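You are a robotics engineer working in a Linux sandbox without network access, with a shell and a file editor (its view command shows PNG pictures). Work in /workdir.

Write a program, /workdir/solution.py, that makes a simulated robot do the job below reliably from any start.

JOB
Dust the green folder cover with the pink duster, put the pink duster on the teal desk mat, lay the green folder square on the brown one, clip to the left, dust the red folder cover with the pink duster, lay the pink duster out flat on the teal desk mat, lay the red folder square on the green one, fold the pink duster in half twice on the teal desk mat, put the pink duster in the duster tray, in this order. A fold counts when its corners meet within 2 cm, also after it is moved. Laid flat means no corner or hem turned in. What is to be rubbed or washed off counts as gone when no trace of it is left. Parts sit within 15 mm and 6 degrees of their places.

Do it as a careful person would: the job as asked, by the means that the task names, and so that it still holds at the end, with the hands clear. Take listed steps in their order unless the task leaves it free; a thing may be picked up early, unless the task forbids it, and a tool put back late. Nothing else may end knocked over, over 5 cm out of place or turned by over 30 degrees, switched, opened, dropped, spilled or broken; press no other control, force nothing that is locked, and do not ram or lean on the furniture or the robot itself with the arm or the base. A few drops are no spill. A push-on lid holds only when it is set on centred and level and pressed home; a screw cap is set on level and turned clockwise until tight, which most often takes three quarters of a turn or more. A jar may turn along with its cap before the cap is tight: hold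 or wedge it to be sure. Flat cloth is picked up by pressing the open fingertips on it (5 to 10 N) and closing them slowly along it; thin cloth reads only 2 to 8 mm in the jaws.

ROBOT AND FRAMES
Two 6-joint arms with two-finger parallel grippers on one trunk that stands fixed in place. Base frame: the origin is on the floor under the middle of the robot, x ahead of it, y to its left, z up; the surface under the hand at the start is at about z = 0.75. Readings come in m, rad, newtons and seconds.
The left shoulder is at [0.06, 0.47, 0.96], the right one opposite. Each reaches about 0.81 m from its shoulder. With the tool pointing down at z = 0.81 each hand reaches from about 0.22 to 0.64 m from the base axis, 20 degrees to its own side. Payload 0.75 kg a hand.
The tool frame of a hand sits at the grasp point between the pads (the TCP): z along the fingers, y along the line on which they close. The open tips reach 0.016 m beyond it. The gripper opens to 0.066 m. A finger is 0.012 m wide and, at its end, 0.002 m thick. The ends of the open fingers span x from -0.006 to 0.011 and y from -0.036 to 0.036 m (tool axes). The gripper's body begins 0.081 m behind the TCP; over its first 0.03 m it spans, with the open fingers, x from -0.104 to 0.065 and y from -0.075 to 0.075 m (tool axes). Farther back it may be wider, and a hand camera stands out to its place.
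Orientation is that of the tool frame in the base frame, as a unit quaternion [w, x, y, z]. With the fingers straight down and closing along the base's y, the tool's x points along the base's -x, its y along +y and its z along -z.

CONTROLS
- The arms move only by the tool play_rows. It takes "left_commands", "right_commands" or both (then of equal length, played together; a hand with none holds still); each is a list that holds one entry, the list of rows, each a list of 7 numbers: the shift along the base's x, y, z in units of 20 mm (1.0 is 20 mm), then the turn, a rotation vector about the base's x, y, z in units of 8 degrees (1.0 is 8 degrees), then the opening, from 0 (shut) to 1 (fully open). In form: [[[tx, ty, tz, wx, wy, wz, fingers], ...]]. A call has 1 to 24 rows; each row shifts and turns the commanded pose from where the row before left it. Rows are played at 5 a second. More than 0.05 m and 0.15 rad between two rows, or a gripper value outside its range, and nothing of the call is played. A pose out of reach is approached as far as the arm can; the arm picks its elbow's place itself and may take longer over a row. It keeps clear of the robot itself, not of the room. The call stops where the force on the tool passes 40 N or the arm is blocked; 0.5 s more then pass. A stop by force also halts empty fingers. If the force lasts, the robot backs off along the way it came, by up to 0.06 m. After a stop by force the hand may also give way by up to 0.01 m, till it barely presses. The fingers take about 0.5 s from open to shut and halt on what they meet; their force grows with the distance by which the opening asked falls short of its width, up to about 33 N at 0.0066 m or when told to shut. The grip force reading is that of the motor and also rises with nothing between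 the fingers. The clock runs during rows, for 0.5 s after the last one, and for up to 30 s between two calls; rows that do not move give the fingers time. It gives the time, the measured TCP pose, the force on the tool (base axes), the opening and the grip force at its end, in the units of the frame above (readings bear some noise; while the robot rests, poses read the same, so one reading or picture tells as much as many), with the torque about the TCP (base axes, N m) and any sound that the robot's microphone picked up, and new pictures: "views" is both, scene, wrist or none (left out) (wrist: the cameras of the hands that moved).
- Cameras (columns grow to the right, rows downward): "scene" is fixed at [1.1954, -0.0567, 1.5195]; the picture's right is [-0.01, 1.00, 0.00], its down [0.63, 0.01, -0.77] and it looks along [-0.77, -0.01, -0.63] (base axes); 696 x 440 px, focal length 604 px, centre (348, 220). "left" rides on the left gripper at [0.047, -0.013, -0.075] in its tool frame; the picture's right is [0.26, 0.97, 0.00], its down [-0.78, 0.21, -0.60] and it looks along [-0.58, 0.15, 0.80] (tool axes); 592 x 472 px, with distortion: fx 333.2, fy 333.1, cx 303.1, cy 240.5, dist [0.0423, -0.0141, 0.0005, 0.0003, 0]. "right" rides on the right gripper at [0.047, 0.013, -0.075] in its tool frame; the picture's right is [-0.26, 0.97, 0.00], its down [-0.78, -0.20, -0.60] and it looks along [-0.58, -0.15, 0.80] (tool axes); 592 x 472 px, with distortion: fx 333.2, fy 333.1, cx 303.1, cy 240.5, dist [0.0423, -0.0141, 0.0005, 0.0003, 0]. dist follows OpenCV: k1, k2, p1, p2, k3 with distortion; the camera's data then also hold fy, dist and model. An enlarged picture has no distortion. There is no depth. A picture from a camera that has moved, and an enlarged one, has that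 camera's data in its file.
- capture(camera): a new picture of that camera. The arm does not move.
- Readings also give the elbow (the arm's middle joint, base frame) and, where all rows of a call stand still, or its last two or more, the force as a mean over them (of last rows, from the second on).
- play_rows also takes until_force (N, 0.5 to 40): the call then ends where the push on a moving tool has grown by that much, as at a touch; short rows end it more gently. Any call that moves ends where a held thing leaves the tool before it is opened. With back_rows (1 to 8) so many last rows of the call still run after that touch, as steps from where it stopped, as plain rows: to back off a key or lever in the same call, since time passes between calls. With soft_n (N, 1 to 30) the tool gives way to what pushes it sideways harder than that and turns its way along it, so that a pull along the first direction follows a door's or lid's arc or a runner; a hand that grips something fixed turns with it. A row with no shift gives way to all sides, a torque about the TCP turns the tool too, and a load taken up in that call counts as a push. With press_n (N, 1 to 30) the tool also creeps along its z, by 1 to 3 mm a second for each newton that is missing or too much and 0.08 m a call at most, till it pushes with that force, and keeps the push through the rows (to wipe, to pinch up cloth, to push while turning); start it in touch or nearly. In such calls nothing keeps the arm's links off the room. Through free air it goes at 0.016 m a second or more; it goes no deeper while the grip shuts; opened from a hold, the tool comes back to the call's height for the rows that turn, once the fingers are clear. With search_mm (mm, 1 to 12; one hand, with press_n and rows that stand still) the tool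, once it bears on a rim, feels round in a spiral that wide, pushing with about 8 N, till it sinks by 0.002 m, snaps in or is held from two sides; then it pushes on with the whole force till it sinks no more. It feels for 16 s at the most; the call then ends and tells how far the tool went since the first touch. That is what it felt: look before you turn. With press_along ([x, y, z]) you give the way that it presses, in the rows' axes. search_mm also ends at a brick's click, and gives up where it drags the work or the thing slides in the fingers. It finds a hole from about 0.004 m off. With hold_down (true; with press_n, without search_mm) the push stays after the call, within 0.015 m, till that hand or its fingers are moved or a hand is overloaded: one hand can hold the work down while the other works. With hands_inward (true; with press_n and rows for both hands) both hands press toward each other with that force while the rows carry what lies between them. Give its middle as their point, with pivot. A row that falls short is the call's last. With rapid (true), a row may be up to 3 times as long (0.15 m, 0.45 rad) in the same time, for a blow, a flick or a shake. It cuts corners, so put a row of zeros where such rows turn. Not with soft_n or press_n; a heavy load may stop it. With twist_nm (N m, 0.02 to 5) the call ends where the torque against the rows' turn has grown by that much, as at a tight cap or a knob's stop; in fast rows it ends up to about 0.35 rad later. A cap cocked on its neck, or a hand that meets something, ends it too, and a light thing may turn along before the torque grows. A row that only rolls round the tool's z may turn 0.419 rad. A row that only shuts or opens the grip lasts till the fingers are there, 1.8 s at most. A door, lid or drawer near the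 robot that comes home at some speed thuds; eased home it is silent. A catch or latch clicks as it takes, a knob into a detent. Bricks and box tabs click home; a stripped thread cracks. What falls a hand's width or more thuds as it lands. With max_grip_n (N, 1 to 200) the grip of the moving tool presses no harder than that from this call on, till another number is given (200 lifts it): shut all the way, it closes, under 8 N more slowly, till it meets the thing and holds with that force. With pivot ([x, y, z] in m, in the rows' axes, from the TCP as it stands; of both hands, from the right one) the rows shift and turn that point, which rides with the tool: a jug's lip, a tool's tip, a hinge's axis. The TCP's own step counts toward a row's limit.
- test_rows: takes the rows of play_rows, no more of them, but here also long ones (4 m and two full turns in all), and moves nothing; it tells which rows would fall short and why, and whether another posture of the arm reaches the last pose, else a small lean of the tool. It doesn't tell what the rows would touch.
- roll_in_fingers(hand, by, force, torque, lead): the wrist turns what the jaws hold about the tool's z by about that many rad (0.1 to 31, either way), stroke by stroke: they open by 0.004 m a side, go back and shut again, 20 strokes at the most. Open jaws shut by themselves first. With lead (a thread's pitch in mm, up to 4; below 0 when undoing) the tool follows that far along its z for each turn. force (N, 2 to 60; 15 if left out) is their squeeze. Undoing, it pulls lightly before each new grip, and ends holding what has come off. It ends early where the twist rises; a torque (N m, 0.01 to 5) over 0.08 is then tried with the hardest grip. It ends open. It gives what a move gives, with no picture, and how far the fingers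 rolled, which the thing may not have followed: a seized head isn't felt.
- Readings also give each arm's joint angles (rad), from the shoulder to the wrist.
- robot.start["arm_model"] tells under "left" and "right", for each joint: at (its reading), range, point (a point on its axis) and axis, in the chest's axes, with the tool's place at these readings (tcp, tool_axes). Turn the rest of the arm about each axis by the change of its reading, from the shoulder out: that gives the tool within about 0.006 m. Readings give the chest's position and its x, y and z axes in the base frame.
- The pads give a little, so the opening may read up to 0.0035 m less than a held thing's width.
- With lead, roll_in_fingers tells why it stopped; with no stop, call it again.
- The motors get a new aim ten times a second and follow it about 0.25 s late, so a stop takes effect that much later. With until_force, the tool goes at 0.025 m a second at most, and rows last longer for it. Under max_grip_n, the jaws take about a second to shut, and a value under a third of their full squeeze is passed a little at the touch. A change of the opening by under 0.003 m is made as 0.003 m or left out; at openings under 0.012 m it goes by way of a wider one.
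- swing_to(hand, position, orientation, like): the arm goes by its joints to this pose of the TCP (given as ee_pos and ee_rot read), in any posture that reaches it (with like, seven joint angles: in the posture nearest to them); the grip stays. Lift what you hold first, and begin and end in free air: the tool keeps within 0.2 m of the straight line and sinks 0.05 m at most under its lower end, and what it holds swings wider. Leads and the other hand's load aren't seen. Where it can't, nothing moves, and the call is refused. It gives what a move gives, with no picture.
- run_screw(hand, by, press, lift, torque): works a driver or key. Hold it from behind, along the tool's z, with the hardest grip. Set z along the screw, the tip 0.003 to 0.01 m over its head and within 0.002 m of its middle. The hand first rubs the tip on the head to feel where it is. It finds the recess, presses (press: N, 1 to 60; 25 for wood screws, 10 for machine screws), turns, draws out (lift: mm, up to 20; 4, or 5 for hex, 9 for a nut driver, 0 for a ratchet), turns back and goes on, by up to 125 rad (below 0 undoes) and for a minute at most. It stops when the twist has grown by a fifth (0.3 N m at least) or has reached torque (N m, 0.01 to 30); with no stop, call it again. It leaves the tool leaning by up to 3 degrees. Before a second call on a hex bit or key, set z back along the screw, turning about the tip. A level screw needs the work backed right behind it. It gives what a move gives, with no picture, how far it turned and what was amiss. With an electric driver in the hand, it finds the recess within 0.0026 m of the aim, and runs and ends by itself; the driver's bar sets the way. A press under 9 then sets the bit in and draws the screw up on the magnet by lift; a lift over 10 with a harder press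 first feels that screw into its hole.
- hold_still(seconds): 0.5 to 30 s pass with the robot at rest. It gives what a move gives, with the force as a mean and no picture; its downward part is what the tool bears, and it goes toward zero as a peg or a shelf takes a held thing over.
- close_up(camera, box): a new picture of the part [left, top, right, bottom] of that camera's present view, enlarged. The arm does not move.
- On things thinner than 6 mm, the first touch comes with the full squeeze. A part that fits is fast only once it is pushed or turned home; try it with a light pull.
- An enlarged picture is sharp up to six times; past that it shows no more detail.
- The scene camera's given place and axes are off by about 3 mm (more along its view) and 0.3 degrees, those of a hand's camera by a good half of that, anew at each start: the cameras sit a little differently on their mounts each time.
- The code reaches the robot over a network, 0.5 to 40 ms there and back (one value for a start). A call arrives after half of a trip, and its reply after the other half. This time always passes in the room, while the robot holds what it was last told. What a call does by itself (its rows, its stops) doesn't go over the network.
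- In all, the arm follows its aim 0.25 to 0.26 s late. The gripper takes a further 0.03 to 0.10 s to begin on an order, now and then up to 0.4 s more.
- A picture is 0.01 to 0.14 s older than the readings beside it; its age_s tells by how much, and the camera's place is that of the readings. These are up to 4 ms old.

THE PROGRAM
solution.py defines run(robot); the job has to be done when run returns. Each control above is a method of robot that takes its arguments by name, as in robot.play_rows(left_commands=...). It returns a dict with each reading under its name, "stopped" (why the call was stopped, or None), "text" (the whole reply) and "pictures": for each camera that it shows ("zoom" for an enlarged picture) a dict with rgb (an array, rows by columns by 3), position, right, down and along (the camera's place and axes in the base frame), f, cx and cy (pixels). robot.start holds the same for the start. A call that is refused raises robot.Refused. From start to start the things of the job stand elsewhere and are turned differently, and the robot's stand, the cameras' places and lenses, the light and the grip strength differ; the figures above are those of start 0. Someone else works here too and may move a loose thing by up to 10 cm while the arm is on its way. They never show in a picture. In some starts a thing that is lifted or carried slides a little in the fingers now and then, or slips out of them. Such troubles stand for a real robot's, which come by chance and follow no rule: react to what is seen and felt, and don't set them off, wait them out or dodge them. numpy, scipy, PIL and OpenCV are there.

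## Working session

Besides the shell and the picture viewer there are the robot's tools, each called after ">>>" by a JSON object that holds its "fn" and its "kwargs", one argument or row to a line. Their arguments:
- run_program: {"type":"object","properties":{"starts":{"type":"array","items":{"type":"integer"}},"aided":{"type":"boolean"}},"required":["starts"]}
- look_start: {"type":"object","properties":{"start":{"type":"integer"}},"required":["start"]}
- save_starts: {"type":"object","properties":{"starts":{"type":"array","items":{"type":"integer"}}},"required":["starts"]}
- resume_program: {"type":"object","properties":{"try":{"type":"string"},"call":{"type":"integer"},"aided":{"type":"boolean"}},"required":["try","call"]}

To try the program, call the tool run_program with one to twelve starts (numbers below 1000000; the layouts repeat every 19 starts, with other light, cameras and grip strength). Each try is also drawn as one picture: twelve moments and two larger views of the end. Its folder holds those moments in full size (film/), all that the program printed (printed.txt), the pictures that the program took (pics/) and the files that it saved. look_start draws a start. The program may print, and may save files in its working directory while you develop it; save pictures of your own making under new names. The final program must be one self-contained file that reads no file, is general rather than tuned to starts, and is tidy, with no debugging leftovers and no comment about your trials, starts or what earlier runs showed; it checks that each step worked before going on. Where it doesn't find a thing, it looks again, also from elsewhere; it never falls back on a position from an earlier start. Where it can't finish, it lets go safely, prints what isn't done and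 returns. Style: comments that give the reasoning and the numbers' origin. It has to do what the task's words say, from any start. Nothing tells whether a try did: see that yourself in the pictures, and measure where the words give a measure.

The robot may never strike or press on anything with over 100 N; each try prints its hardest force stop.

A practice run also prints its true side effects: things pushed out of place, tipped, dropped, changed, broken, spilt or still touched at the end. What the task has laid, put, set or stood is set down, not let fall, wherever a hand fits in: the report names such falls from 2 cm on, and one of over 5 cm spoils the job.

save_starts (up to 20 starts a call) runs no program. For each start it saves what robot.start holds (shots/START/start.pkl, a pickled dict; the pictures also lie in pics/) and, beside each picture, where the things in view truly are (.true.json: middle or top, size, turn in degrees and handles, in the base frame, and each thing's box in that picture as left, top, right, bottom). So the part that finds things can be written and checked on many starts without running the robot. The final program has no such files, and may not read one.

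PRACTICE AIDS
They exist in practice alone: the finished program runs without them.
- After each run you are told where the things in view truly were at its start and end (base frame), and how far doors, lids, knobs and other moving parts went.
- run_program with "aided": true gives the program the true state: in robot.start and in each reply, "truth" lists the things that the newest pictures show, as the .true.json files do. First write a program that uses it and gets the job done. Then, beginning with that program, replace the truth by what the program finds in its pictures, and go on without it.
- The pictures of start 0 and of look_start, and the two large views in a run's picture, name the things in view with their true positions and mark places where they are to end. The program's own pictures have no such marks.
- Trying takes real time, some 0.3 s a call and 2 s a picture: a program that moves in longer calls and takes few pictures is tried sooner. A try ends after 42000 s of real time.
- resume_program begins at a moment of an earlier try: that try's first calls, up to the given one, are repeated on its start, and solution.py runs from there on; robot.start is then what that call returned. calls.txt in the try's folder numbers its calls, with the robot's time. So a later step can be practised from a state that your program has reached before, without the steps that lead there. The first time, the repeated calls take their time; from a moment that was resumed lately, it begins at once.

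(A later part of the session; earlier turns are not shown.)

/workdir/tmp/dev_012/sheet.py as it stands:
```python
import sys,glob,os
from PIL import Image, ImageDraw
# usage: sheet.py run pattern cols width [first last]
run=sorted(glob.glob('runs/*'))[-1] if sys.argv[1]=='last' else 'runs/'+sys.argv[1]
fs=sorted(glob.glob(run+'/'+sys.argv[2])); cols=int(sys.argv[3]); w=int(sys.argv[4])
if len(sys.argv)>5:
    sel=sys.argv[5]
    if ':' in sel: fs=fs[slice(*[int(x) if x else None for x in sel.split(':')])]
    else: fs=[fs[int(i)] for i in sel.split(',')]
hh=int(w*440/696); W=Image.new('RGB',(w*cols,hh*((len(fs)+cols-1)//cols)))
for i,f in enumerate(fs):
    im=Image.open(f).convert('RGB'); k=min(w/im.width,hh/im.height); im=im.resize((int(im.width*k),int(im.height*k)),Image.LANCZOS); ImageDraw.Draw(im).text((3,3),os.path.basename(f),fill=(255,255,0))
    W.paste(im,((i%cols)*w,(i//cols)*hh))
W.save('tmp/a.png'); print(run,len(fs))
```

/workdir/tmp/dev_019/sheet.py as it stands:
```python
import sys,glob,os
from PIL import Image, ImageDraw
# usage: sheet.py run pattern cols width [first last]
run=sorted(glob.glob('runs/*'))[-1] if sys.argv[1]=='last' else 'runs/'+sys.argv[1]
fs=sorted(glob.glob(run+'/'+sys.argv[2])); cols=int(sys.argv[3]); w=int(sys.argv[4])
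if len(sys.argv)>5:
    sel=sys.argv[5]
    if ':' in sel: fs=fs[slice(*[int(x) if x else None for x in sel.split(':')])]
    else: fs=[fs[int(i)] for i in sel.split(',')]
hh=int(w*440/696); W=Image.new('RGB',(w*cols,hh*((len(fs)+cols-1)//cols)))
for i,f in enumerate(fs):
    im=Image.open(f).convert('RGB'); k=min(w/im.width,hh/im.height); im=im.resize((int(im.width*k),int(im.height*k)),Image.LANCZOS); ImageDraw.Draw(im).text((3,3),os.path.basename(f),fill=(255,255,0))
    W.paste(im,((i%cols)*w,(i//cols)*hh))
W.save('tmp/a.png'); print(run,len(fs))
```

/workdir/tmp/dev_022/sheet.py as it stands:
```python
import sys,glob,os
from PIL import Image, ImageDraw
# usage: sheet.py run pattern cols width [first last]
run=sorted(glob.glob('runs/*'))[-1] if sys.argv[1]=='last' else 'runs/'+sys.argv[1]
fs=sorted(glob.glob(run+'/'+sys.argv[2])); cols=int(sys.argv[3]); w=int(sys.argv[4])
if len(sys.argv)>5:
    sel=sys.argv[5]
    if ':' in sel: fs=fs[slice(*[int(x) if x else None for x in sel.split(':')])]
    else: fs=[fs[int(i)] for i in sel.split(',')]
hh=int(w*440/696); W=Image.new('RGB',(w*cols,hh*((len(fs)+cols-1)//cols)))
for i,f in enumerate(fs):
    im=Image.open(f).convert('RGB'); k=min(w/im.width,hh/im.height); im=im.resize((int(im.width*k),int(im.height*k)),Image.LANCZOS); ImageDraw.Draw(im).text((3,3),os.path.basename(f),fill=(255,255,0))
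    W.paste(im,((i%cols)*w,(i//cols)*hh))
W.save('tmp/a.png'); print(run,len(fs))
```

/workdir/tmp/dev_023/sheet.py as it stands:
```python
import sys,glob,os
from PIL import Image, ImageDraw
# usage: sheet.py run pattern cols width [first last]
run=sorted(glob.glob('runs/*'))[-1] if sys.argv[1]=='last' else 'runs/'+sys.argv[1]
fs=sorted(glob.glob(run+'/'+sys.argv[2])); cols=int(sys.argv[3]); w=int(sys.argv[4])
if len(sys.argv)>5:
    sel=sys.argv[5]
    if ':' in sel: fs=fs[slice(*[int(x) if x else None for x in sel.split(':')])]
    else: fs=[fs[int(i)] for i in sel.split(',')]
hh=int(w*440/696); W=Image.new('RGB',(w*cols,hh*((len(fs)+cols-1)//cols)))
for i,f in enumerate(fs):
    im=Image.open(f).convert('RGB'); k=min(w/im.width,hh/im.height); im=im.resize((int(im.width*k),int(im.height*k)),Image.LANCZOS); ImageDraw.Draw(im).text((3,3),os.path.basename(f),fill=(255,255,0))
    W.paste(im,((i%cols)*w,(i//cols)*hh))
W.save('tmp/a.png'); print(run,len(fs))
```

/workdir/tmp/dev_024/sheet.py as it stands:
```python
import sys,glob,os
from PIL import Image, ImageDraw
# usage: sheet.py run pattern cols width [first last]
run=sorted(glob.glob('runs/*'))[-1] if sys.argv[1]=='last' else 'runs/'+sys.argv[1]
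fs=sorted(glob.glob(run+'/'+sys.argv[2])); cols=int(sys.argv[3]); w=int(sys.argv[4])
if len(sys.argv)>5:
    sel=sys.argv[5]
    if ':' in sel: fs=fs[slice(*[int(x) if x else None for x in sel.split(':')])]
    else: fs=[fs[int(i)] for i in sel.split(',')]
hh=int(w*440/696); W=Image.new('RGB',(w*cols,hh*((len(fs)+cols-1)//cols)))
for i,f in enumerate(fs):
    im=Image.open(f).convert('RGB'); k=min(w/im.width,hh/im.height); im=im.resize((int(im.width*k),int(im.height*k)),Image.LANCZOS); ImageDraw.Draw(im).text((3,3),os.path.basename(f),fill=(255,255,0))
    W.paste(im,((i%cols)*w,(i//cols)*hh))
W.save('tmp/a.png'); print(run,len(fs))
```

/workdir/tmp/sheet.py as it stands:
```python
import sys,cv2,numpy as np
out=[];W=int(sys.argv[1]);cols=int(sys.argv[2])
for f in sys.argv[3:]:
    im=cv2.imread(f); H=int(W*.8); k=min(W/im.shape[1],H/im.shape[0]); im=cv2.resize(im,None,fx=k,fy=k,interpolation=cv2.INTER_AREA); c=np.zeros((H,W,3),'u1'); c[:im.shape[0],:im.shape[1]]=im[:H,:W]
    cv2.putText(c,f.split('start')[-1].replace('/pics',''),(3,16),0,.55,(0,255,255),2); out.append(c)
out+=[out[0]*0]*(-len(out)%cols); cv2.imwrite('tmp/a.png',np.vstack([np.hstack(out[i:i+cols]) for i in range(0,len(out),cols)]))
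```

>>> {"fn": "run_program", "kwargs": {
  "starts": [10044,10045,10046,10047,10048,10049,10050,10051,10052,10053,10054,10055],
  "aided": false
}}

```text
start 10044: the program ran to its end; ended at 737 s after 490 calls; force stops 0; side effects: none; picture: runs/030_start10044/film.png
truly, at the start (base frame, m): pink duster middle [0.484, -0.095, 0.759], its own corners [[0.355, 0.055, 0.758], [0.344, -0.237, 0.757], [0.613, -0.245, 0.757], [0.622, 0.033, 0.757]], 99% lying open; green folder cover middle [0.477, 0.244, 0.812], turned to -0.0 degrees (shut 0.0, open 182.0); teal desk mat top [0.484, -0.095, 0.754], turned -92.0 degrees; green folder middle [0.481, 0.257, 0.806], turned -88.0 degrees; red folder cover middle [0.476, 0.272, 0.798], turned to -0.0 degrees (shut 0.0, open 182.0); red folder middle [0.481, 0.285, 0.792], turned -89.0 degrees; duster tray middle [0.481, 0.27, 0.767], turned -89.0 degrees; teal desk mat middle [0.484, -0.095, 0.752], turned -92.0 degrees; stationery drawer middle [0.414, 0.0, 0.637], slid to 0.0 (shut 0.0, open 0.27); index card middle [0.71, 0.32, 0.751], turned -87.0 degrees
truly, at the end (base frame, m): pink duster middle [0.434, 0.217, 0.767], its own corners [[0.366, 0.147, 0.769], [0.365, 0.15, 0.762], [0.363, 0.154, 0.757], [0.372, 0.158, 0.776]], 26% lying open; green folder cover middle [0.47, -0.44, 0.791], turned to -0.0 degrees (shut 0.0, open 182.0); teal desk mat top [0.48, -0.121, 0.754], turned -89.0 degrees; green folder middle [0.475, -0.427, 0.785], turned -89.0 degrees; red folder cover middle [0.472, -0.443, 0.805], turned to -0.0 degrees (shut 0.0, open 182.0); red folder middle [0.476, -0.429, 0.799], turned -89.0 degrees; dust tray top [0.478, 0.25, 0.754], turned -92.0 degrees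; duster tray middle [0.478, 0.25, 0.767], turned -92.0 degrees; teal desk mat middle [0.48, -0.121, 0.752], turned -89.0 degrees
truly, parts that move: green folder cover turns from 0 (shut) to 182 (open) degrees: -0 at the start, -0 to -0 on the way, -0 at the end; red folder cover turns from 0 (shut) to 182 (open) degrees: -0 at the start, -0 to 0.1 on the way, -0 at the end; stationery drawer slides from 0 (shut) to 270 (open) mm: 0 at the start, 0 to 0 on the way, 0 at the end; brown folder cover turns from 0 (shut) to 182 (open) degrees: -0 at the start, -0 to -0 on the way, -0 at the end; grey folder cover turns from 0 (shut) to 182 (open) degrees: -0 at the start, -0 to -0 on the way, -0 at the end
The duster is working loose.
The red folder has gone along with the duster.
Done.

start 10045: the program ran to its end; ended at 258 s after 157 calls; force stops 0; side effects: none; picture: runs/030_start10045/film.png
truly, at the start (base frame, m): pink duster middle [0.555, -0.09, 0.759], its own corners [[0.417, 0.052, 0.758], [0.425, -0.24, 0.757], [0.694, -0.231, 0.757], [0.685, 0.047, 0.757]], 98% lying open; green folder cover middle [0.494, 0.242, 0.812], turned to -0.0 degrees (shut 0.0, open 182.0); teal desk mat top [0.556, -0.089, 0.754], turned -88.0 degrees; green folder middle [0.499, 0.256, 0.806], turned -90.0 degrees; red folder cover middle [0.494, 0.27, 0.798], turned to -0.0 degrees (shut 0.0, open 182.0); red folder middle [0.499, 0.284, 0.792], turned -91.0 degrees; teal desk mat middle [0.556, -0.089, 0.752], turned -88.0 degrees; stationery drawer middle [0.464, 0.0, 0.637], slid to 0.0 (shut 0.0, open 0.27); duster tray middle [0.499, 0.268, 0.767], turned -91.0 degrees
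truly, at the end (base frame, m): pink duster middle [0.537, -0.105, 0.767], its own corners [[0.52, -0.162, 0.757], [0.423, -0.236, 0.758], [0.554, -0.108, 0.757], [0.628, 0.004, 0.761]], 47% lying open; green folder cover middle [0.495, 0.242, 0.812], turned to -0.0 degrees (shut 0.0, open 182.0); teal desk mat top [0.556, -0.089, 0.754], turned -88.0 degrees; green folder middle [0.5, 0.255, 0.806], turned -90.0 degrees; red folder cover middle [0.495, 0.27, 0.798], turned to -0.0 degrees (shut 0.0, open 182.0); red folder middle [0.5, 0.283, 0.792], turned -91.0 degrees; duster tray middle [0.499, 0.268, 0.767], turned -91.0 degrees
truly, parts that move: green folder cover turns from 0 (shut) to 182 (open) degrees: -0 at the start, -0 to -0 on the way, -0 at the end; red folder cover turns from 0 (shut) to 182 (open) degrees: -0 at the start, -0 to -0 on the way, -0 at the end; stationery drawer slides from 0 (shut) to 270 (open) mm: 0 at the start, 0 to 0 on the way, 0 at the end; brown folder cover turns from 0 (shut) to 182 (open) degrees: -0 at the start, -0 to -0 on the way, -0 at the end; grey folder cover turns from 0 (shut) to 182 (open) degrees: -0 at the start, -0 to -0 on the way, -0 at the end
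The duster is working loose.
The duster is working loose.
Could not put the duster on the mat: what was held slipped out of the fingers
Could not put the duster on the mat: the duster lies too bunched for two hands
Could not put the duster on the mat: the duster lies too bunched for two hands
Not done: put the duster on the mat; lay the green folder on the brown one; dust the red cover; lay the duster out flat; lay the red folder on the green one; put the tray back in its place; fold the duster twice; put the duster in the tray; leave the stack square.

start 10046: the program ran to its end; ended at 584 s after 418 calls; force stops 0; side effects: none; picture: runs/030_start10046/film.png
truly, at the start (base frame, m): pink duster middle [0.43, -0.185, 0.759], its own corners [[0.296, -0.04, 0.758], [0.295, -0.332, 0.757], [0.564, -0.331, 0.757], [0.564, -0.053, 0.757]], 98% lying open; green folder cover middle [0.397, 0.154, 0.812], turned to -0.0 degrees (shut 0.0, open 182.0); teal desk mat top [0.43, -0.185, 0.754], turned -90.0 degrees; green folder middle [0.402, 0.167, 0.806], turned -90.0 degrees; red folder cover middle [0.398, 0.182, 0.798], turned to -0.0 degrees (shut 0.0, open 182.0); red folder middle [0.402, 0.195, 0.792], turned -91.0 degrees; duster tray middle [0.402, 0.18, 0.767], turned -91.0 degrees; teal desk mat middle [0.43, -0.185, 0.752], turned -90.0 degrees; index card middle [0.66, 0.22, 0.751], turned -87.0 degrees; stationery drawer middle [0.364, -0.1, 0.637], slid to 0.0 (shut 0.0, open 0.27)
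truly, at the end (base frame, m): pink duster middle [0.357, 0.144, 0.768], its own corners [[0.295, 0.076, 0.759], [0.295, 0.082, 0.762], [0.295, 0.085, 0.757], [0.293, 0.076, 0.78]], 24% lying open; green folder cover middle [0.426, -0.542, 0.791], turned to -0.0 degrees (shut 0.0, open 182.0); teal desk mat top [0.43, -0.185, 0.754], turned -90.0 degrees; green folder middle [0.431, -0.528, 0.785], turned -89.0 degrees; red folder cover middle [0.426, -0.543, 0.805], turned to -0.0 degrees (shut 0.0, open 182.0); red folder middle [0.43, -0.529, 0.799], turned -88.0 degrees; dust tray top [0.403, 0.179, 0.754], turned -92.0 degrees; duster tray middle [0.403, 0.179, 0.767], turned -92.0 degrees; teal desk mat middle [0.43, -0.185, 0.752], turned -90.0 degrees
truly, parts that move: green folder cover turns from 0 (shut) to 182 (open) degrees: -0 at the start, -0 to 1.4 on the way, -0 at the end; red folder cover turns from 0 (shut) to 182 (open) degrees: -0 at the start, -0 to -0 on the way, -0 at the end; stationery drawer slides from 0 (shut) to 270 (open) mm: 0 at the start, 0 to 0 on the way, 0 at the end; brown folder cover turns from 0 (shut) to 182 (open) degrees: -0 at the start, -0 to -0 on the way, -0 at the end; grey folder cover turns from 0 (shut) to 182 (open) degrees: -0 at the start, -0 to -0 on the way, -0 at the end
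Done.

start 10047: the program ran to its end; ended at 543 s after 371 calls; force stops 0; side effects: none; picture: runs/030_start10047/film.png
truly, at the start (base frame, m): pink duster middle [0.48, -0.135, 0.759], its own corners [[0.346, 0.01, 0.758], [0.345, -0.282, 0.757], [0.614, -0.281, 0.757], [0.614, -0.003, 0.757]], 98% lying open; green folder cover middle [0.435, 0.212, 0.812], turned to -0.0 degrees (shut 0.0, open 182.0); teal desk mat top [0.48, -0.135, 0.754], turned -90.0 degrees; green folder middle [0.439, 0.226, 0.806], turned -88.0 degrees; red folder cover middle [0.434, 0.24, 0.798], turned to -0.0 degrees (shut 0.0, open 182.0); red folder middle [0.438, 0.254, 0.792], turned -89.0 degrees; duster tray middle [0.439, 0.238, 0.767], turned -89.0 degrees; teal desk mat middle [0.48, -0.135, 0.752], turned -90.0 degrees
truly, at the end (base frame, m): pink duster middle [0.399, 0.209, 0.767], its own corners [[0.339, 0.138, 0.772], [0.33, 0.146, 0.764], [0.328, 0.145, 0.758], [0.343, 0.148, 0.777]], 27% lying open; teal desk mat top [0.48, -0.135, 0.754], turned -90.0 degrees; green folder middle [0.483, -0.475, 0.785], turned -90.0 degrees; red folder cover middle [0.48, -0.493, 0.805], turned to -0.0 degrees (shut 0.0, open 182.0); red folder middle [0.484, -0.479, 0.799], turned -90.0 degrees; dust tray top [0.441, 0.244, 0.754], turned -90.0 degrees; duster tray middle [0.441, 0.244, 0.767], turned -90.0 degrees; teal desk mat middle [0.48, -0.135, 0.752], turned -90.0 degrees
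truly, parts that move: green folder cover turns from 0 (shut) to 182 (open) degrees: -0 at the start, -0 to 0.5 on the way, -0 at the end; red folder cover turns from 0 (shut) to 182 (open) degrees: -0 at the start, -0 to 0.4 on the way, -0 at the end; stationery drawer slides from 0 (shut) to 270 (open) mm: 0 at the start, 0 to 0 on the way, 0 at the end; brown folder cover turns from 0 (shut) to 182 (open) degrees: -0 at the start, -0 to -0 on the way, -0 at the end; grey folder cover turns from 0 (shut) to 182 (open) degrees: -0 at the start, -0 to -0 on the way, -0 at the end
Done.

start 10048: the program ran to its end; ended at 703 s after 495 calls; force stops 0; side effects: none; picture: runs/030_start10048/film.png
truly, at the start (base frame, m): pink duster middle [0.479, -0.088, 0.759], its own corners [[0.343, 0.056, 0.758], [0.346, -0.236, 0.757], [0.615, -0.231, 0.757], [0.612, 0.047, 0.757]], 100% lying open; green folder cover middle [0.419, 0.259, 0.812], turned to -0.0 degrees (shut 0.0, open 182.0); teal desk mat top [0.479, -0.087, 0.754], turned -89.0 degrees; green folder middle [0.424, 0.273, 0.806], turned -89.0 degrees; red folder cover middle [0.419, 0.287, 0.798], turned to -0.0 degrees (shut 0.0, open 182.0); red folder middle [0.424, 0.301, 0.792], turned -90.0 degrees; duster tray middle [0.424, 0.285, 0.767], turned -90.0 degrees; teal desk mat middle [0.479, -0.087, 0.752], turned -89.0 degrees; index card middle [0.66, 0.32, 0.751], turned -87.0 degrees
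truly, at the end (base frame, m): pink duster middle [0.402, 0.252, 0.767], its own corners [[0.335, 0.18, 0.769], [0.336, 0.191, 0.763], [0.336, 0.193, 0.757], [0.34, 0.188, 0.777]], 26% lying open; green folder cover middle [0.425, -0.443, 0.791], turned to -0.0 degrees (shut 0.0, open 182.0); teal desk mat top [0.479, -0.088, 0.754], turned -89.0 degrees; green folder middle [0.429, -0.43, 0.785], turned -90.0 degrees; red folder cover middle [0.424, -0.447, 0.805], turned to -0.0 degrees (shut 0.0, open 182.0); red folder middle [0.429, -0.434, 0.799], turned -90.0 degrees; dust tray top [0.422, 0.283, 0.754], turned -92.0 degrees; duster tray middle [0.422, 0.283, 0.767], turned -92.0 degrees; brown folder middle [0.43, -0.425, 0.771], turned -89.0 degrees; brown folder cover middle [0.426, -0.439, 0.777], turned to -0.0 degrees (shut 0.0, open 182.0); grey folder middle [0.43, -0.425, 0.757], turned -90.0 degrees; grey folder cover middle [0.426, -0.439, 0.763], turned to -0.0 degrees (shut 0.0, open 182.0); teal desk mat middle [0.479, -0.088, 0.752], turned -89.0 degrees
truly, parts that move: green folder cover turns from 0 (shut) to 182 (open) degrees: -0 at the start, -0 to 1.1 on the way, -0 at the end; red folder cover turns from 0 (shut) to 182 (open) degrees: -0 at the start, -0 to 1 on the way, -0 at the end; brown folder cover turns from 0 (shut) to 182 (open) degrees: -0 at the start, -0 to -0 on the way, -0 at the end; grey folder cover turns from 0 (shut) to 182 (open) degrees: -0 at the start, -0 to -0 on the way, -0 at the end
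Done.

start 10049: the program ran to its end; ended at 788 s after 524 calls; force stops 0; side effects: none; picture: runs/030_start10049/film.png
truly, at the start (base frame, m): pink duster middle [0.502, -0.092, 0.759], its own corners [[0.37, 0.055, 0.758], [0.365, -0.237, 0.757], [0.634, -0.239, 0.757], [0.638, 0.039, 0.757]], 98% lying open; green folder cover middle [0.486, 0.248, 0.812], turned to -0.0 degrees (shut 0.0, open 182.0); teal desk mat top [0.502, -0.092, 0.754], turned -91.0 degrees; green folder middle [0.491, 0.262, 0.806], turned -90.0 degrees; red folder cover middle [0.487, 0.276, 0.798], turned to -0.0 degrees (shut 0.0, open 182.0); red folder middle [0.492, 0.29, 0.792], turned -91.0 degrees; duster tray middle [0.491, 0.274, 0.767], turned -91.0 degrees; teal desk mat middle [0.502, -0.092, 0.752], turned -91.0 degrees; index card middle [0.71, 0.32, 0.751], turned -87.0 degrees; stationery drawer middle [0.414, 0.0, 0.637], slid to 0.0 (shut 0.0, open 0.27)
truly, at the end (base frame, m): pink duster middle [0.443, 0.248, 0.766], its own corners [[0.375, 0.183, 0.767], [0.367, 0.185, 0.757], [0.369, 0.2, 0.757], [0.382, 0.189, 0.774]], 27% lying open; green folder cover middle [0.474, -0.441, 0.791], turned to -0.0 degrees (shut 0.0, open 182.0); teal desk mat top [0.502, -0.094, 0.754], turned -91.0 degrees; green folder middle [0.479, -0.428, 0.785], turned -89.0 degrees; red folder cover middle [0.477, -0.444, 0.805], turned to -0.0 degrees (shut 0.0, open 182.0); red folder middle [0.481, -0.43, 0.799], turned -89.0 degrees; dust tray top [0.486, 0.276, 0.754], turned -98.0 degrees; duster tray middle [0.486, 0.276, 0.767], turned -98.0 degrees; brown folder middle [0.48, -0.425, 0.771], turned -89.0 degrees
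truly, parts that move: green folder cover turns from 0 (shut) to 182 (open) degrees: -0 at the start, -0 to 1 on the way, -0 at the end; red folder cover turns from 0 (shut) to 182 (open) degrees: -0 at the start, -0 to 0.1 on the way, -0 at the end; stationery drawer slides from 0 (shut) to 270 (open) mm: 0 at the start, 0 to 0 on the way, 0 at the end; brown folder cover turns from 0 (shut) to 182 (open) degrees: -0 at the start, -0 to -0 on the way, -0 at the end; grey folder cover turns from 0 (shut) to 182 (open) degrees: -0 at the start, -0 to -0 on the way, -0 at the end
The red folder has gone along with the duster.
The red folder has gone along with the duster.
Done.

start 10050: the program ran to its end; ended at 582 s after 395 calls; force stops 0; side effects: none; picture: runs/030_start10050/film.png
truly, at the start (base frame, m): pink duster middle [0.51, -0.088, 0.759], its own corners [[0.374, 0.055, 0.758], [0.378, -0.237, 0.757], [0.647, -0.231, 0.757], [0.642, 0.047, 0.757]], 100% lying open; green folder cover middle [0.455, 0.257, 0.812], turned to -0.0 degrees (shut 0.0, open 182.0); teal desk mat top [0.511, -0.088, 0.754], turned -89.0 degrees; green folder middle [0.459, 0.27, 0.806], turned -87.0 degrees; red folder cover middle [0.454, 0.285, 0.798], turned to -0.0 degrees (shut 0.0, open 182.0); red folder middle [0.458, 0.298, 0.792], turned -88.0 degrees; teal desk mat middle [0.511, -0.088, 0.752], turned -89.0 degrees; duster tray middle [0.459, 0.283, 0.767], turned -88.0 degrees
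truly, at the end (base frame, m): pink duster middle [0.44, 0.247, 0.767], its own corners [[0.393, 0.173, 0.768], [0.389, 0.173, 0.76], [0.384, 0.177, 0.759], [0.397, 0.174, 0.788]], 26% lying open; green folder cover middle [0.478, -0.435, 0.791], turned to -0.0 degrees (shut 0.0, open 182.0); teal desk mat top [0.511, -0.088, 0.754], turned -89.0 degrees; green folder middle [0.483, -0.421, 0.785], turned -90.0 degrees; red folder cover middle [0.476, -0.432, 0.805], turned to -0.0 degrees (shut 0.0, open 182.0); red folder middle [0.481, -0.418, 0.799], turned -90.0 degrees; dust tray top [0.46, 0.284, 0.754], turned -87.0 degrees; duster tray middle [0.46, 0.284, 0.767], turned -87.0 degrees
truly, parts that move: green folder cover turns from 0 (shut) to 182 (open) degrees: -0 at the start, -0 to 1.2 on the way, -0 at the end; red folder cover turns from 0 (shut) to 182 (open) degrees: -0 at the start, -0 to -0 on the way, -0 at the end; brown folder cover turns from 0 (shut) to 182 (open) degrees: -0 at the start, -0 to -0 on the way, -0 at the end; grey folder cover turns from 0 (shut) to 182 (open) degrees: -0 at the start, -0 to -0 on the way, -0 at the end
Done.

start 10051: the program ran to its end; ended at 699 s after 492 calls; force stops 0; side effects: none; picture: runs/030_start10051/film.png
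truly, at the start (base frame, m): pink duster middle [0.499, -0.087, 0.759], its own corners [[0.365, 0.058, 0.758], [0.364, -0.234, 0.757], [0.633, -0.233, 0.757], [0.633, 0.045, 0.757]], 99% lying open; green folder cover middle [0.439, 0.236, 0.812], turned to -0.0 degrees (shut 0.0, open 182.0); teal desk mat top [0.499, -0.087, 0.754], turned -90.0 degrees; green folder middle [0.444, 0.249, 0.806], turned -92.0 degrees; red folder cover middle [0.44, 0.264, 0.798], turned to -0.0 degrees (shut 0.0, open 182.0); red folder middle [0.446, 0.277, 0.792], turned -93.0 degrees; duster tray middle [0.445, 0.261, 0.767], turned -93.0 degrees; teal desk mat middle [0.499, -0.087, 0.752], turned -90.0 degrees; stationery drawer middle [0.414, 0.0, 0.637], slid to 0.0 (shut 0.0, open 0.27); index card middle [0.71, 0.32, 0.751], turned -87.0 degrees
truly, at the end (base frame, m): pink duster middle [0.44, 0.231, 0.767], its own corners [[0.387, 0.161, 0.765], [0.383, 0.161, 0.758], [0.378, 0.166, 0.757], [0.388, 0.164, 0.785]], 25% lying open; green folder cover middle [0.468, -0.439, 0.791], turned to -0.0 degrees (shut 0.0, open 182.0); teal desk mat top [0.499, -0.088, 0.754], turned -90.0 degrees; green folder middle [0.472, -0.426, 0.785], turned -89.0 degrees; red folder cover middle [0.471, -0.441, 0.805], turned to -0.0 degrees (shut 0.0, open 182.0); red folder middle [0.475, -0.428, 0.799], turned -88.0 degrees; dust tray top [0.447, 0.265, 0.754], turned -93.0 degrees; duster tray middle [0.447, 0.265, 0.767], turned -93.0 degrees; brown folder middle [0.48, -0.425, 0.771], turned -89.0 degrees
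truly, parts that move: green folder cover turns from 0 (shut) to 182 (open) degrees: -0 at the start, -0 to 0.4 on the way, -0 at the end; red folder cover turns from 0 (shut) to 182 (open) degrees: -0 at the start, -0 to 0.9 on the way, -0 at the end; stationery drawer slides from 0 (shut) to 270 (open) mm: 0 at the start, 0 to 0 on the way, 0 at the end; brown folder cover turns from 0 (shut) to 182 (open) degrees: -0 at the start, -0 to -0 on the way, -0 at the end; grey folder cover turns from 0 (shut) to 182 (open) degrees: -0 at the start, -0 to -0 on the way, -0 at the end; cleaning drawer slides from 0 (shut) to 270 (open) mm: 0 at the start, 0 to 0 on the way, 0 at the end; black-spined folder cover turns from 0 (shut) to 182 (open) degrees: -0 at the start, -0 to -0 on the way, -0 at the end
Done.

start 10052: the program ran to its end; ended at 686 s after 471 calls; force stops 0; side effects: none; picture: runs/030_start10052/film.png
truly, at the start (base frame, m): pink duster middle [0.489, -0.089, 0.759], its own corners [[0.357, 0.059, 0.758], [0.351, -0.233, 0.757], [0.62, -0.237, 0.757], [0.625, 0.042, 0.757]], 98% lying open; green folder cover middle [0.44, 0.258, 0.812], turned to -0.0 degrees (shut 0.0, open 182.0); teal desk mat top [0.489, -0.088, 0.754], turned -91.0 degrees; green folder middle [0.444, 0.271, 0.806], turned -86.0 degrees; red folder cover middle [0.439, 0.286, 0.798], turned to -0.0 degrees (shut 0.0, open 182.0); red folder middle [0.443, 0.299, 0.792], turned -87.0 degrees; teal desk mat middle [0.489, -0.088, 0.752], turned -91.0 degrees; stationery drawer middle [0.414, 0.0, 0.637], slid to 0.0 (shut 0.0, open 0.27)
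truly, at the end (base frame, m): pink duster middle [0.405, 0.234, 0.767], its own corners [[0.352, 0.159, 0.767], [0.35, 0.161, 0.761], [0.348, 0.168, 0.758], [0.355, 0.159, 0.781]], 25% lying open; green folder cover middle [0.479, -0.442, 0.791], turned to -0.0 degrees (shut 0.0, open 182.0); teal desk mat top [0.489, -0.088, 0.754], turned -91.0 degrees; green folder middle [0.483, -0.429, 0.785], turned -89.0 degrees; red folder cover middle [0.473, -0.438, 0.805], turned to -0.0 degrees (shut 0.0, open 182.0); red folder middle [0.477, -0.425, 0.799], turned -89.0 degrees; dust tray top [0.448, 0.272, 0.754], turned -86.0 degrees; duster tray middle [0.448, 0.272, 0.767], turned -86.0 degrees; teal desk mat middle [0.489, -0.088, 0.752], turned -91.0 degrees; brown folder middle [0.48, -0.425, 0.771], turned -89.0 degrees
truly, parts that move: green folder cover turns from 0 (shut) to 182 (open) degrees: -0 at the start, -0 to -0 on the way, -0 at the end; red folder cover turns from 0 (shut) to 182 (open) degrees: -0 at the start, -0 to 1.3 on the way, -0 at the end; stationery drawer slides from 0 (shut) to 270 (open) mm: 0 at the start, 0 to 0 on the way, 0 at the end; brown folder cover turns from 0 (shut) to 182 (open) degrees: -0 at the start, -0 to -0 on the way, -0 at the end; grey folder cover turns from 0 (shut) to 182 (open) degrees: -0 at the start, -0 to -0 on the way, -0 at the end
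Done.

start 10053: the program ran to its end; ended at 585 s after 400 calls; force stops 0; side effects: none; picture: runs/030_start10053/film.png
truly, at the start (base frame, m): pink duster middle [0.48, -0.085, 0.759], its own corners [[0.346, 0.06, 0.758], [0.345, -0.232, 0.757], [0.614, -0.23, 0.757], [0.614, 0.048, 0.757]], 98% lying open; green folder cover middle [0.458, 0.258, 0.812], turned to -0.0 degrees (shut 0.0, open 182.0); teal desk mat top [0.48, -0.085, 0.754], turned -90.0 degrees; green folder middle [0.463, 0.272, 0.806], turned -89.0 degrees; red folder cover middle [0.458, 0.286, 0.798], turned to -0.0 degrees (shut 0.0, open 182.0); red folder middle [0.463, 0.3, 0.792], turned -90.0 degrees; teal desk mat middle [0.48, -0.085, 0.752], turned -90.0 degrees; duster tray middle [0.463, 0.284, 0.767], turned -90.0 degrees; stationery drawer middle [0.414, 0.0, 0.637], slid to 0.0 (shut 0.0, open 0.27)
truly, at the end (base frame, m): pink duster middle [0.416, 0.245, 0.767], its own corners [[0.35, 0.175, 0.77], [0.344, 0.183, 0.762], [0.345, 0.184, 0.757], [0.348, 0.191, 0.777]], 25% lying open; green folder cover middle [0.472, -0.439, 0.791], turned to -0.0 degrees (shut 0.0, open 182.0); teal desk mat top [0.48, -0.086, 0.754], turned -90.0 degrees; green folder middle [0.476, -0.426, 0.785], turned -89.0 degrees; red folder cover middle [0.468, -0.442, 0.805], turned to -0.0 degrees (shut 0.0, open 182.0); red folder middle [0.473, -0.428, 0.799], turned -89.0 degrees; dust tray top [0.46, 0.279, 0.754], turned -91.0 degrees; duster tray middle [0.46, 0.279, 0.767], turned -91.0 degrees; teal desk mat middle [0.48, -0.086, 0.752], turned -90.0 degrees; brown folder middle [0.48, -0.425, 0.771], turned -89.0 degrees
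truly, parts that move: green folder cover turns from 0 (shut) to 182 (open) degrees: -0 at the start, -0 to 1.2 on the way, -0 at the end; red folder cover turns from 0 (shut) to 182 (open) degrees: -0 at the start, -0 to 0.9 on the way, -0 at the end; stationery drawer slides from 0 (shut) to 270 (open) mm: 0 at the start, 0 to 0 on the way, 0 at the end; brown folder cover turns from 0 (shut) to 182 (open) degrees: -0 at the start, -0 to -0 on the way, -0 at the end; grey folder cover turns from 0 (shut) to 182 (open) degrees: -0 at the start, -0 to -0 on the way, -0 at the end; black-spined folder cover turns from 0 (shut) to 182 (open) degrees: -0 at the start, -0 to -0 on the way, -0 at the end
Done.

start 10054: the program ran to its end; ended at 858 s after 569 calls; force stops 0; side effects: none; picture: runs/030_start10054/film.png
truly, at the start (base frame, m): pink duster middle [0.441, -0.138, 0.759], its own corners [[0.302, 0.002, 0.758], [0.312, -0.29, 0.757], [0.581, -0.279, 0.757], [0.57, -0.001, 0.757]], 98% lying open; green folder cover middle [0.432, 0.202, 0.812], turned to -0.0 degrees (shut 0.0, open 182.0); teal desk mat top [0.441, -0.138, 0.754], turned -88.0 degrees; green folder middle [0.436, 0.216, 0.806], turned -85.0 degrees; red folder cover middle [0.431, 0.23, 0.798], turned to -0.0 degrees (shut 0.0, open 182.0); red folder middle [0.434, 0.244, 0.792], turned -86.0 degrees; teal desk mat middle [0.441, -0.138, 0.752], turned -88.0 degrees; stationery drawer middle [0.364, -0.05, 0.637], slid to 0.0 (shut 0.0, open 0.27)
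truly, at the end (base frame, m): pink duster middle [0.401, 0.188, 0.767], its own corners [[0.34, 0.114, 0.77], [0.337, 0.119, 0.763], [0.337, 0.119, 0.757], [0.342, 0.127, 0.776]], 24% lying open; green folder cover middle [0.424, -0.492, 0.791], turned to -0.0 degrees (shut 0.0, open 182.0); teal desk mat top [0.442, -0.138, 0.754], turned -88.0 degrees; green folder middle [0.429, -0.479, 0.785], turned -90.0 degrees; red folder cover middle [0.418, -0.493, 0.805], turned to -0.0 degrees (shut 0.0, open 182.0); red folder middle [0.423, -0.48, 0.799], turned -90.0 degrees; dust tray top [0.438, 0.225, 0.754], turned -87.0 degrees; duster tray middle [0.438, 0.225, 0.767], turned -87.0 degrees; teal desk mat middle [0.442, -0.138, 0.752], turned -88.0 degrees
truly, parts that move: green folder cover turns from 0 (shut) to 182 (open) degrees: -0 at the start, -0 to 1.6 on the way, -0 at the end; red folder cover turns from 0 (shut) to 182 (open) degrees: -0 at the start, -0 to 1.3 on the way, -0 at the end; stationery drawer slides from 0 (shut) to 270 (open) mm: 0 at the start, 0 to 0 on the way, 0 at the end; brown folder cover turns from 0 (shut) to 182 (open) degrees: -0 at the start, -0 to -0 on the way, -0 at the end; grey folder cover turns from 0 (shut) to 182 (open) degrees: -0 at the start, -0 to -0 on the way, -0 at the end
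The duster is working loose.
Done.

start 10055: the program ran to its end; ended at 655 s after 437 calls; force stops 0; side effects: none; picture: runs/030_start10055/film.png
truly, at the start (base frame, m): pink duster middle [0.43, -0.185, 0.759], its own corners [[0.296, -0.04, 0.758], [0.295, -0.332, 0.757], [0.564, -0.331, 0.757], [0.564, -0.053, 0.757]], 98% lying open; green folder cover middle [0.381, 0.138, 0.812], turned to -0.0 degrees (shut 0.0, open 182.0); teal desk mat top [0.43, -0.185, 0.754], turned -90.0 degrees; green folder middle [0.386, 0.151, 0.806], turned -92.0 degrees; red folder cover middle [0.382, 0.166, 0.798], turned to -0.0 degrees (shut 0.0, open 182.0); red folder middle [0.387, 0.179, 0.792], turned -93.0 degrees; teal desk mat middle [0.43, -0.185, 0.752], turned -90.0 degrees; duster tray middle [0.387, 0.164, 0.767], turned -93.0 degrees; index card middle [0.66, 0.22, 0.751], turned -87.0 degrees
truly, at the end (base frame, m): pink duster middle [0.358, 0.142, 0.767], its own corners [[0.3, 0.075, 0.77], [0.295, 0.075, 0.764], [0.296, 0.076, 0.758], [0.295, 0.083, 0.78]], 26% lying open; green folder cover middle [0.426, -0.538, 0.791], turned to -0.0 degrees (shut 0.0, open 182.0); teal desk mat top [0.439, -0.208, 0.754], turned -88.0 degrees; green folder middle [0.43, -0.524, 0.785], turned -89.0 degrees; red folder cover middle [0.424, -0.539, 0.805], turned to -0.0 degrees (shut 0.0, open 182.0); red folder middle [0.429, -0.526, 0.799], turned -90.0 degrees; dust tray top [0.387, 0.176, 0.754], turned -94.0 degrees; duster tray middle [0.387, 0.176, 0.767], turned -94.0 degrees; teal desk mat middle [0.439, -0.208, 0.752], turned -88.0 degrees
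truly, parts that move: green folder cover turns from 0 (shut) to 182 (open) degrees: -0 at the start, -0 to 1.1 on the way, -0 at the end; red folder cover turns from 0 (shut) to 182 (open) degrees: -0 at the start, -0 to 0.1 on the way, -0 at the end; stationery drawer slides from 0 (shut) to 270 (open) mm: 0 at the start, 0 to 0 on the way, 0 at the end; brown folder cover turns from 0 (shut) to 182 (open) degrees: -0 at the start, -0 to -0 on the way, -0 at the end; grey folder cover turns from 0 (shut) to 182 (open) degrees: -0 at the start, -0 to -0 on the way, -0 at the end; black-spined folder cover turns from 0 (shut) to 182 (open) degrees: -0 at the start, -0 to -0 on the way, -0 at the end
Done.
```

```bash
cd /workdir; cmp solution.py tmp/final_030.py && cmp solution.py runs/030_start10044/solution.py && echo "solution.py = run 030"; python - <<'E'
import numpy as np, itertools
C={10044:[[366,147,769],[365,150,762],[363,154,757],[372,158,776]],
10046:[[295,76,759],[295,82,762],[295,85,757],[293,76,780]],
10047:[[339,138,772],[330,146,764],[328,145,758],[343,148,777]],
10048:[[335,180,769],[336,191,763],[336,193,757],[340,188,777]],
10049:[[375,183,767],[367,185,757],[369,200,757],[382,189,774]],
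10050:[[393,173,768],[389,173,760],[384,177,759],[397,174,788]],
10051:[[387,161,765],[383,161,758],[378,166,757],[388,164,785]],
10052:[[352,159,767],[350,161,761],[348,168,758],[355,159,781]],
10053:[[350,175,770],[344,183,762],[345,184,757],[348,191,777]],
10054:[[340,114,770],[337,119,763],[337,119,757],[342,127,776]],
10055:[[300,75,770],[295,75,764],[296,76,758],[295,83,780]]}
for s,c in C.items():
    c=np.array(c,float); P=list(itertools.combinations(range(4),2))
    print(s,'level gap %.0f'%max(np.linalg.norm((c[a]-c[b])[:2]) for a,b in P),' 3-D gap %.0f'%max(np.linalg.norm(c[a]-c[b]) for a,b in P),' from the corners\' middle %.0f'%np.linalg.norm(c-c.mean(0),axis=1).max())
E
ls runs/030_start10046/film | tail -5
```

```text
solution.py = run 030
10044 level gap 13  3-D gap 21  from the corners' middle 13
10046 level gap 9  3-D gap 25  from the corners' middle 16
10047 level gap 15  3-D gap 24  from the corners' middle 13
10048 level gap 13  3-D gap 21  from the corners' middle 11
10049 level gap 18  3-D gap 24  from the corners' middle 13
10050 level gap 13  3-D gap 32  from the corners' middle 20
10051 level gap 10  3-D gap 30  from the corners' middle 19
10052 level gap 11  3-D gap 26  from the corners' middle 15
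10053 level gap 16  3-D gap 21  from the corners' middle 13
10054 level gap 13  3-D gap 21  from the corners' middle 12
10055 level gap 9  3-D gap 23  from the corners' middle 13
07_312s.png
08_397s.png
09_470s.png
10_542s.png
11_584s.png
```

```bash
cd /workdir; python tmp/sheet.py 480 4 $(for s in $(seq 10044 10055); do ls runs/030_start$s/film/*s.png | tail -1; done)
```

```text
(no output)
```

View /workdir/tmp/a.png

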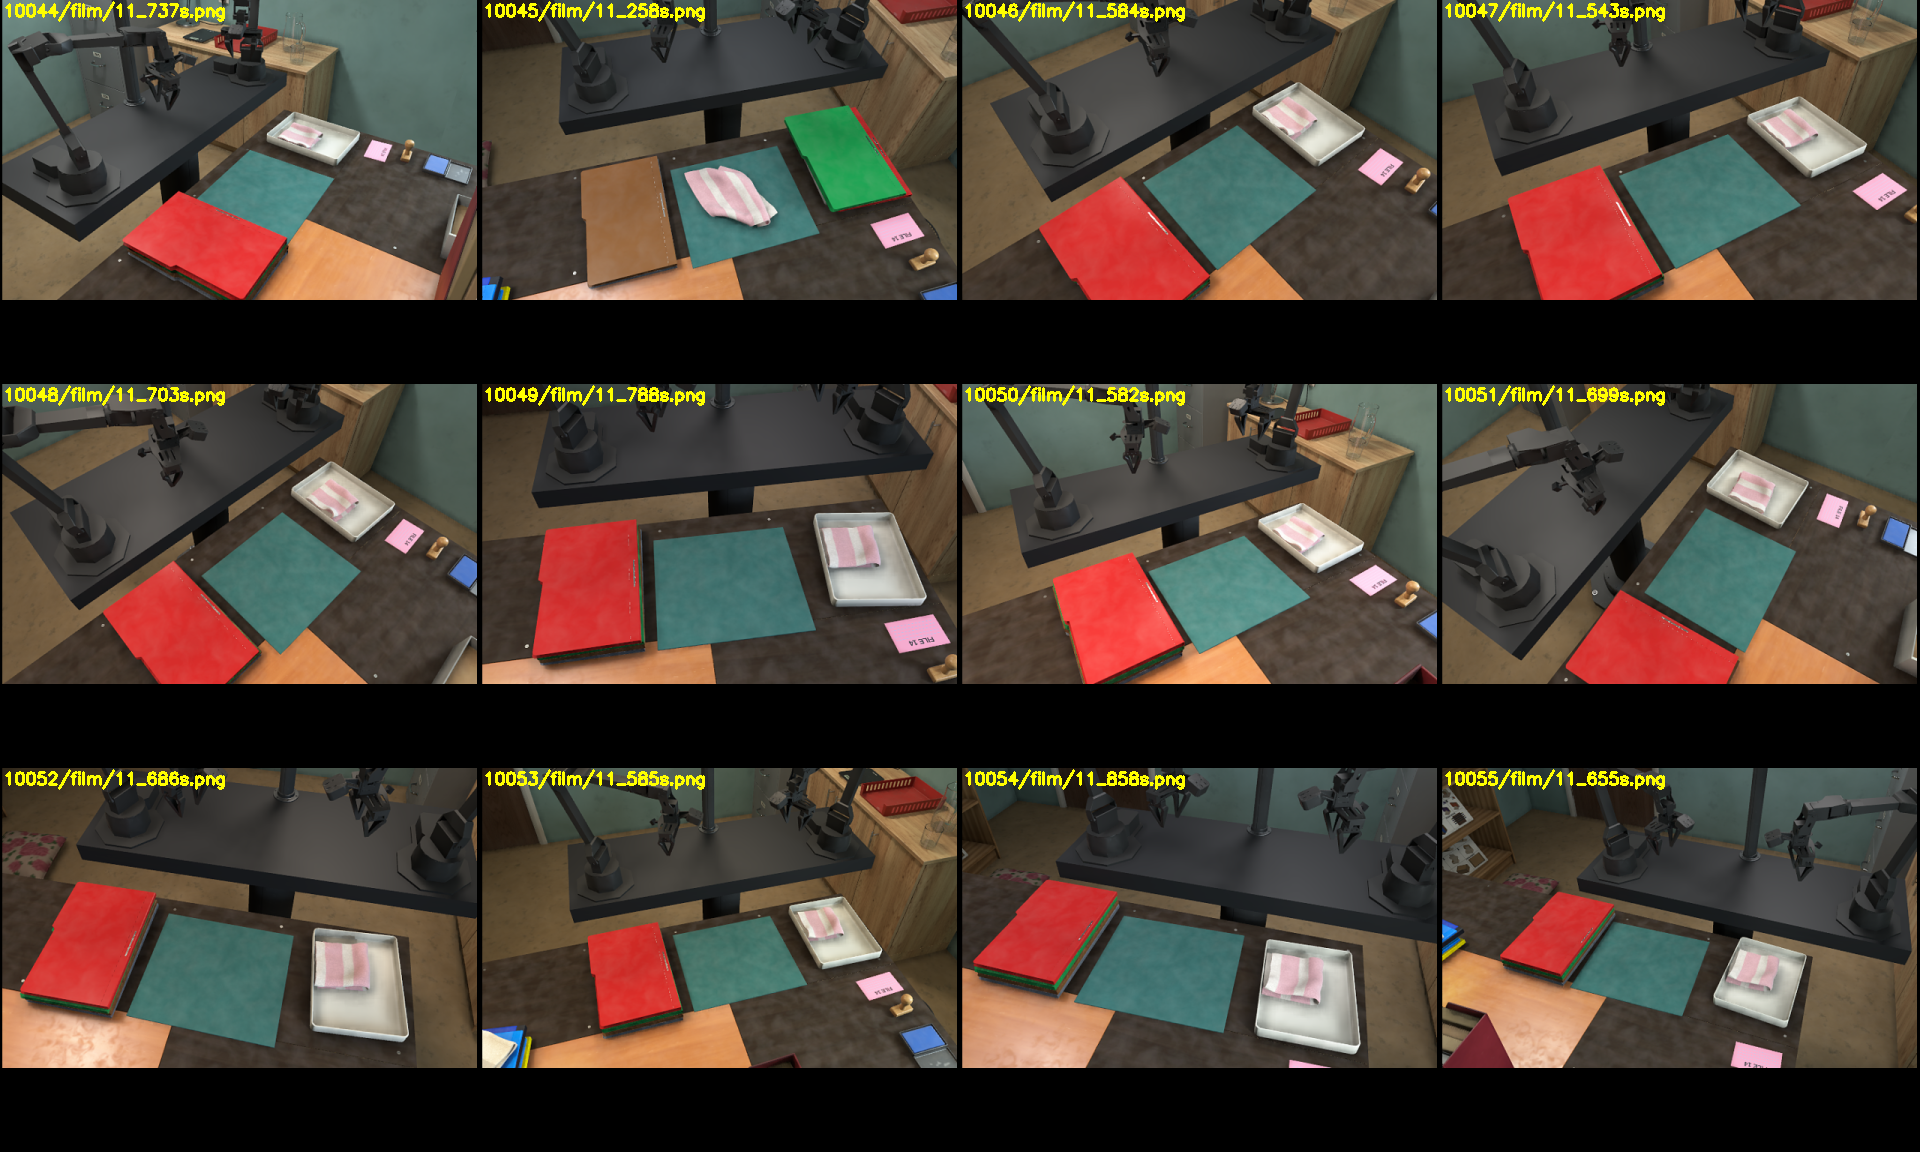

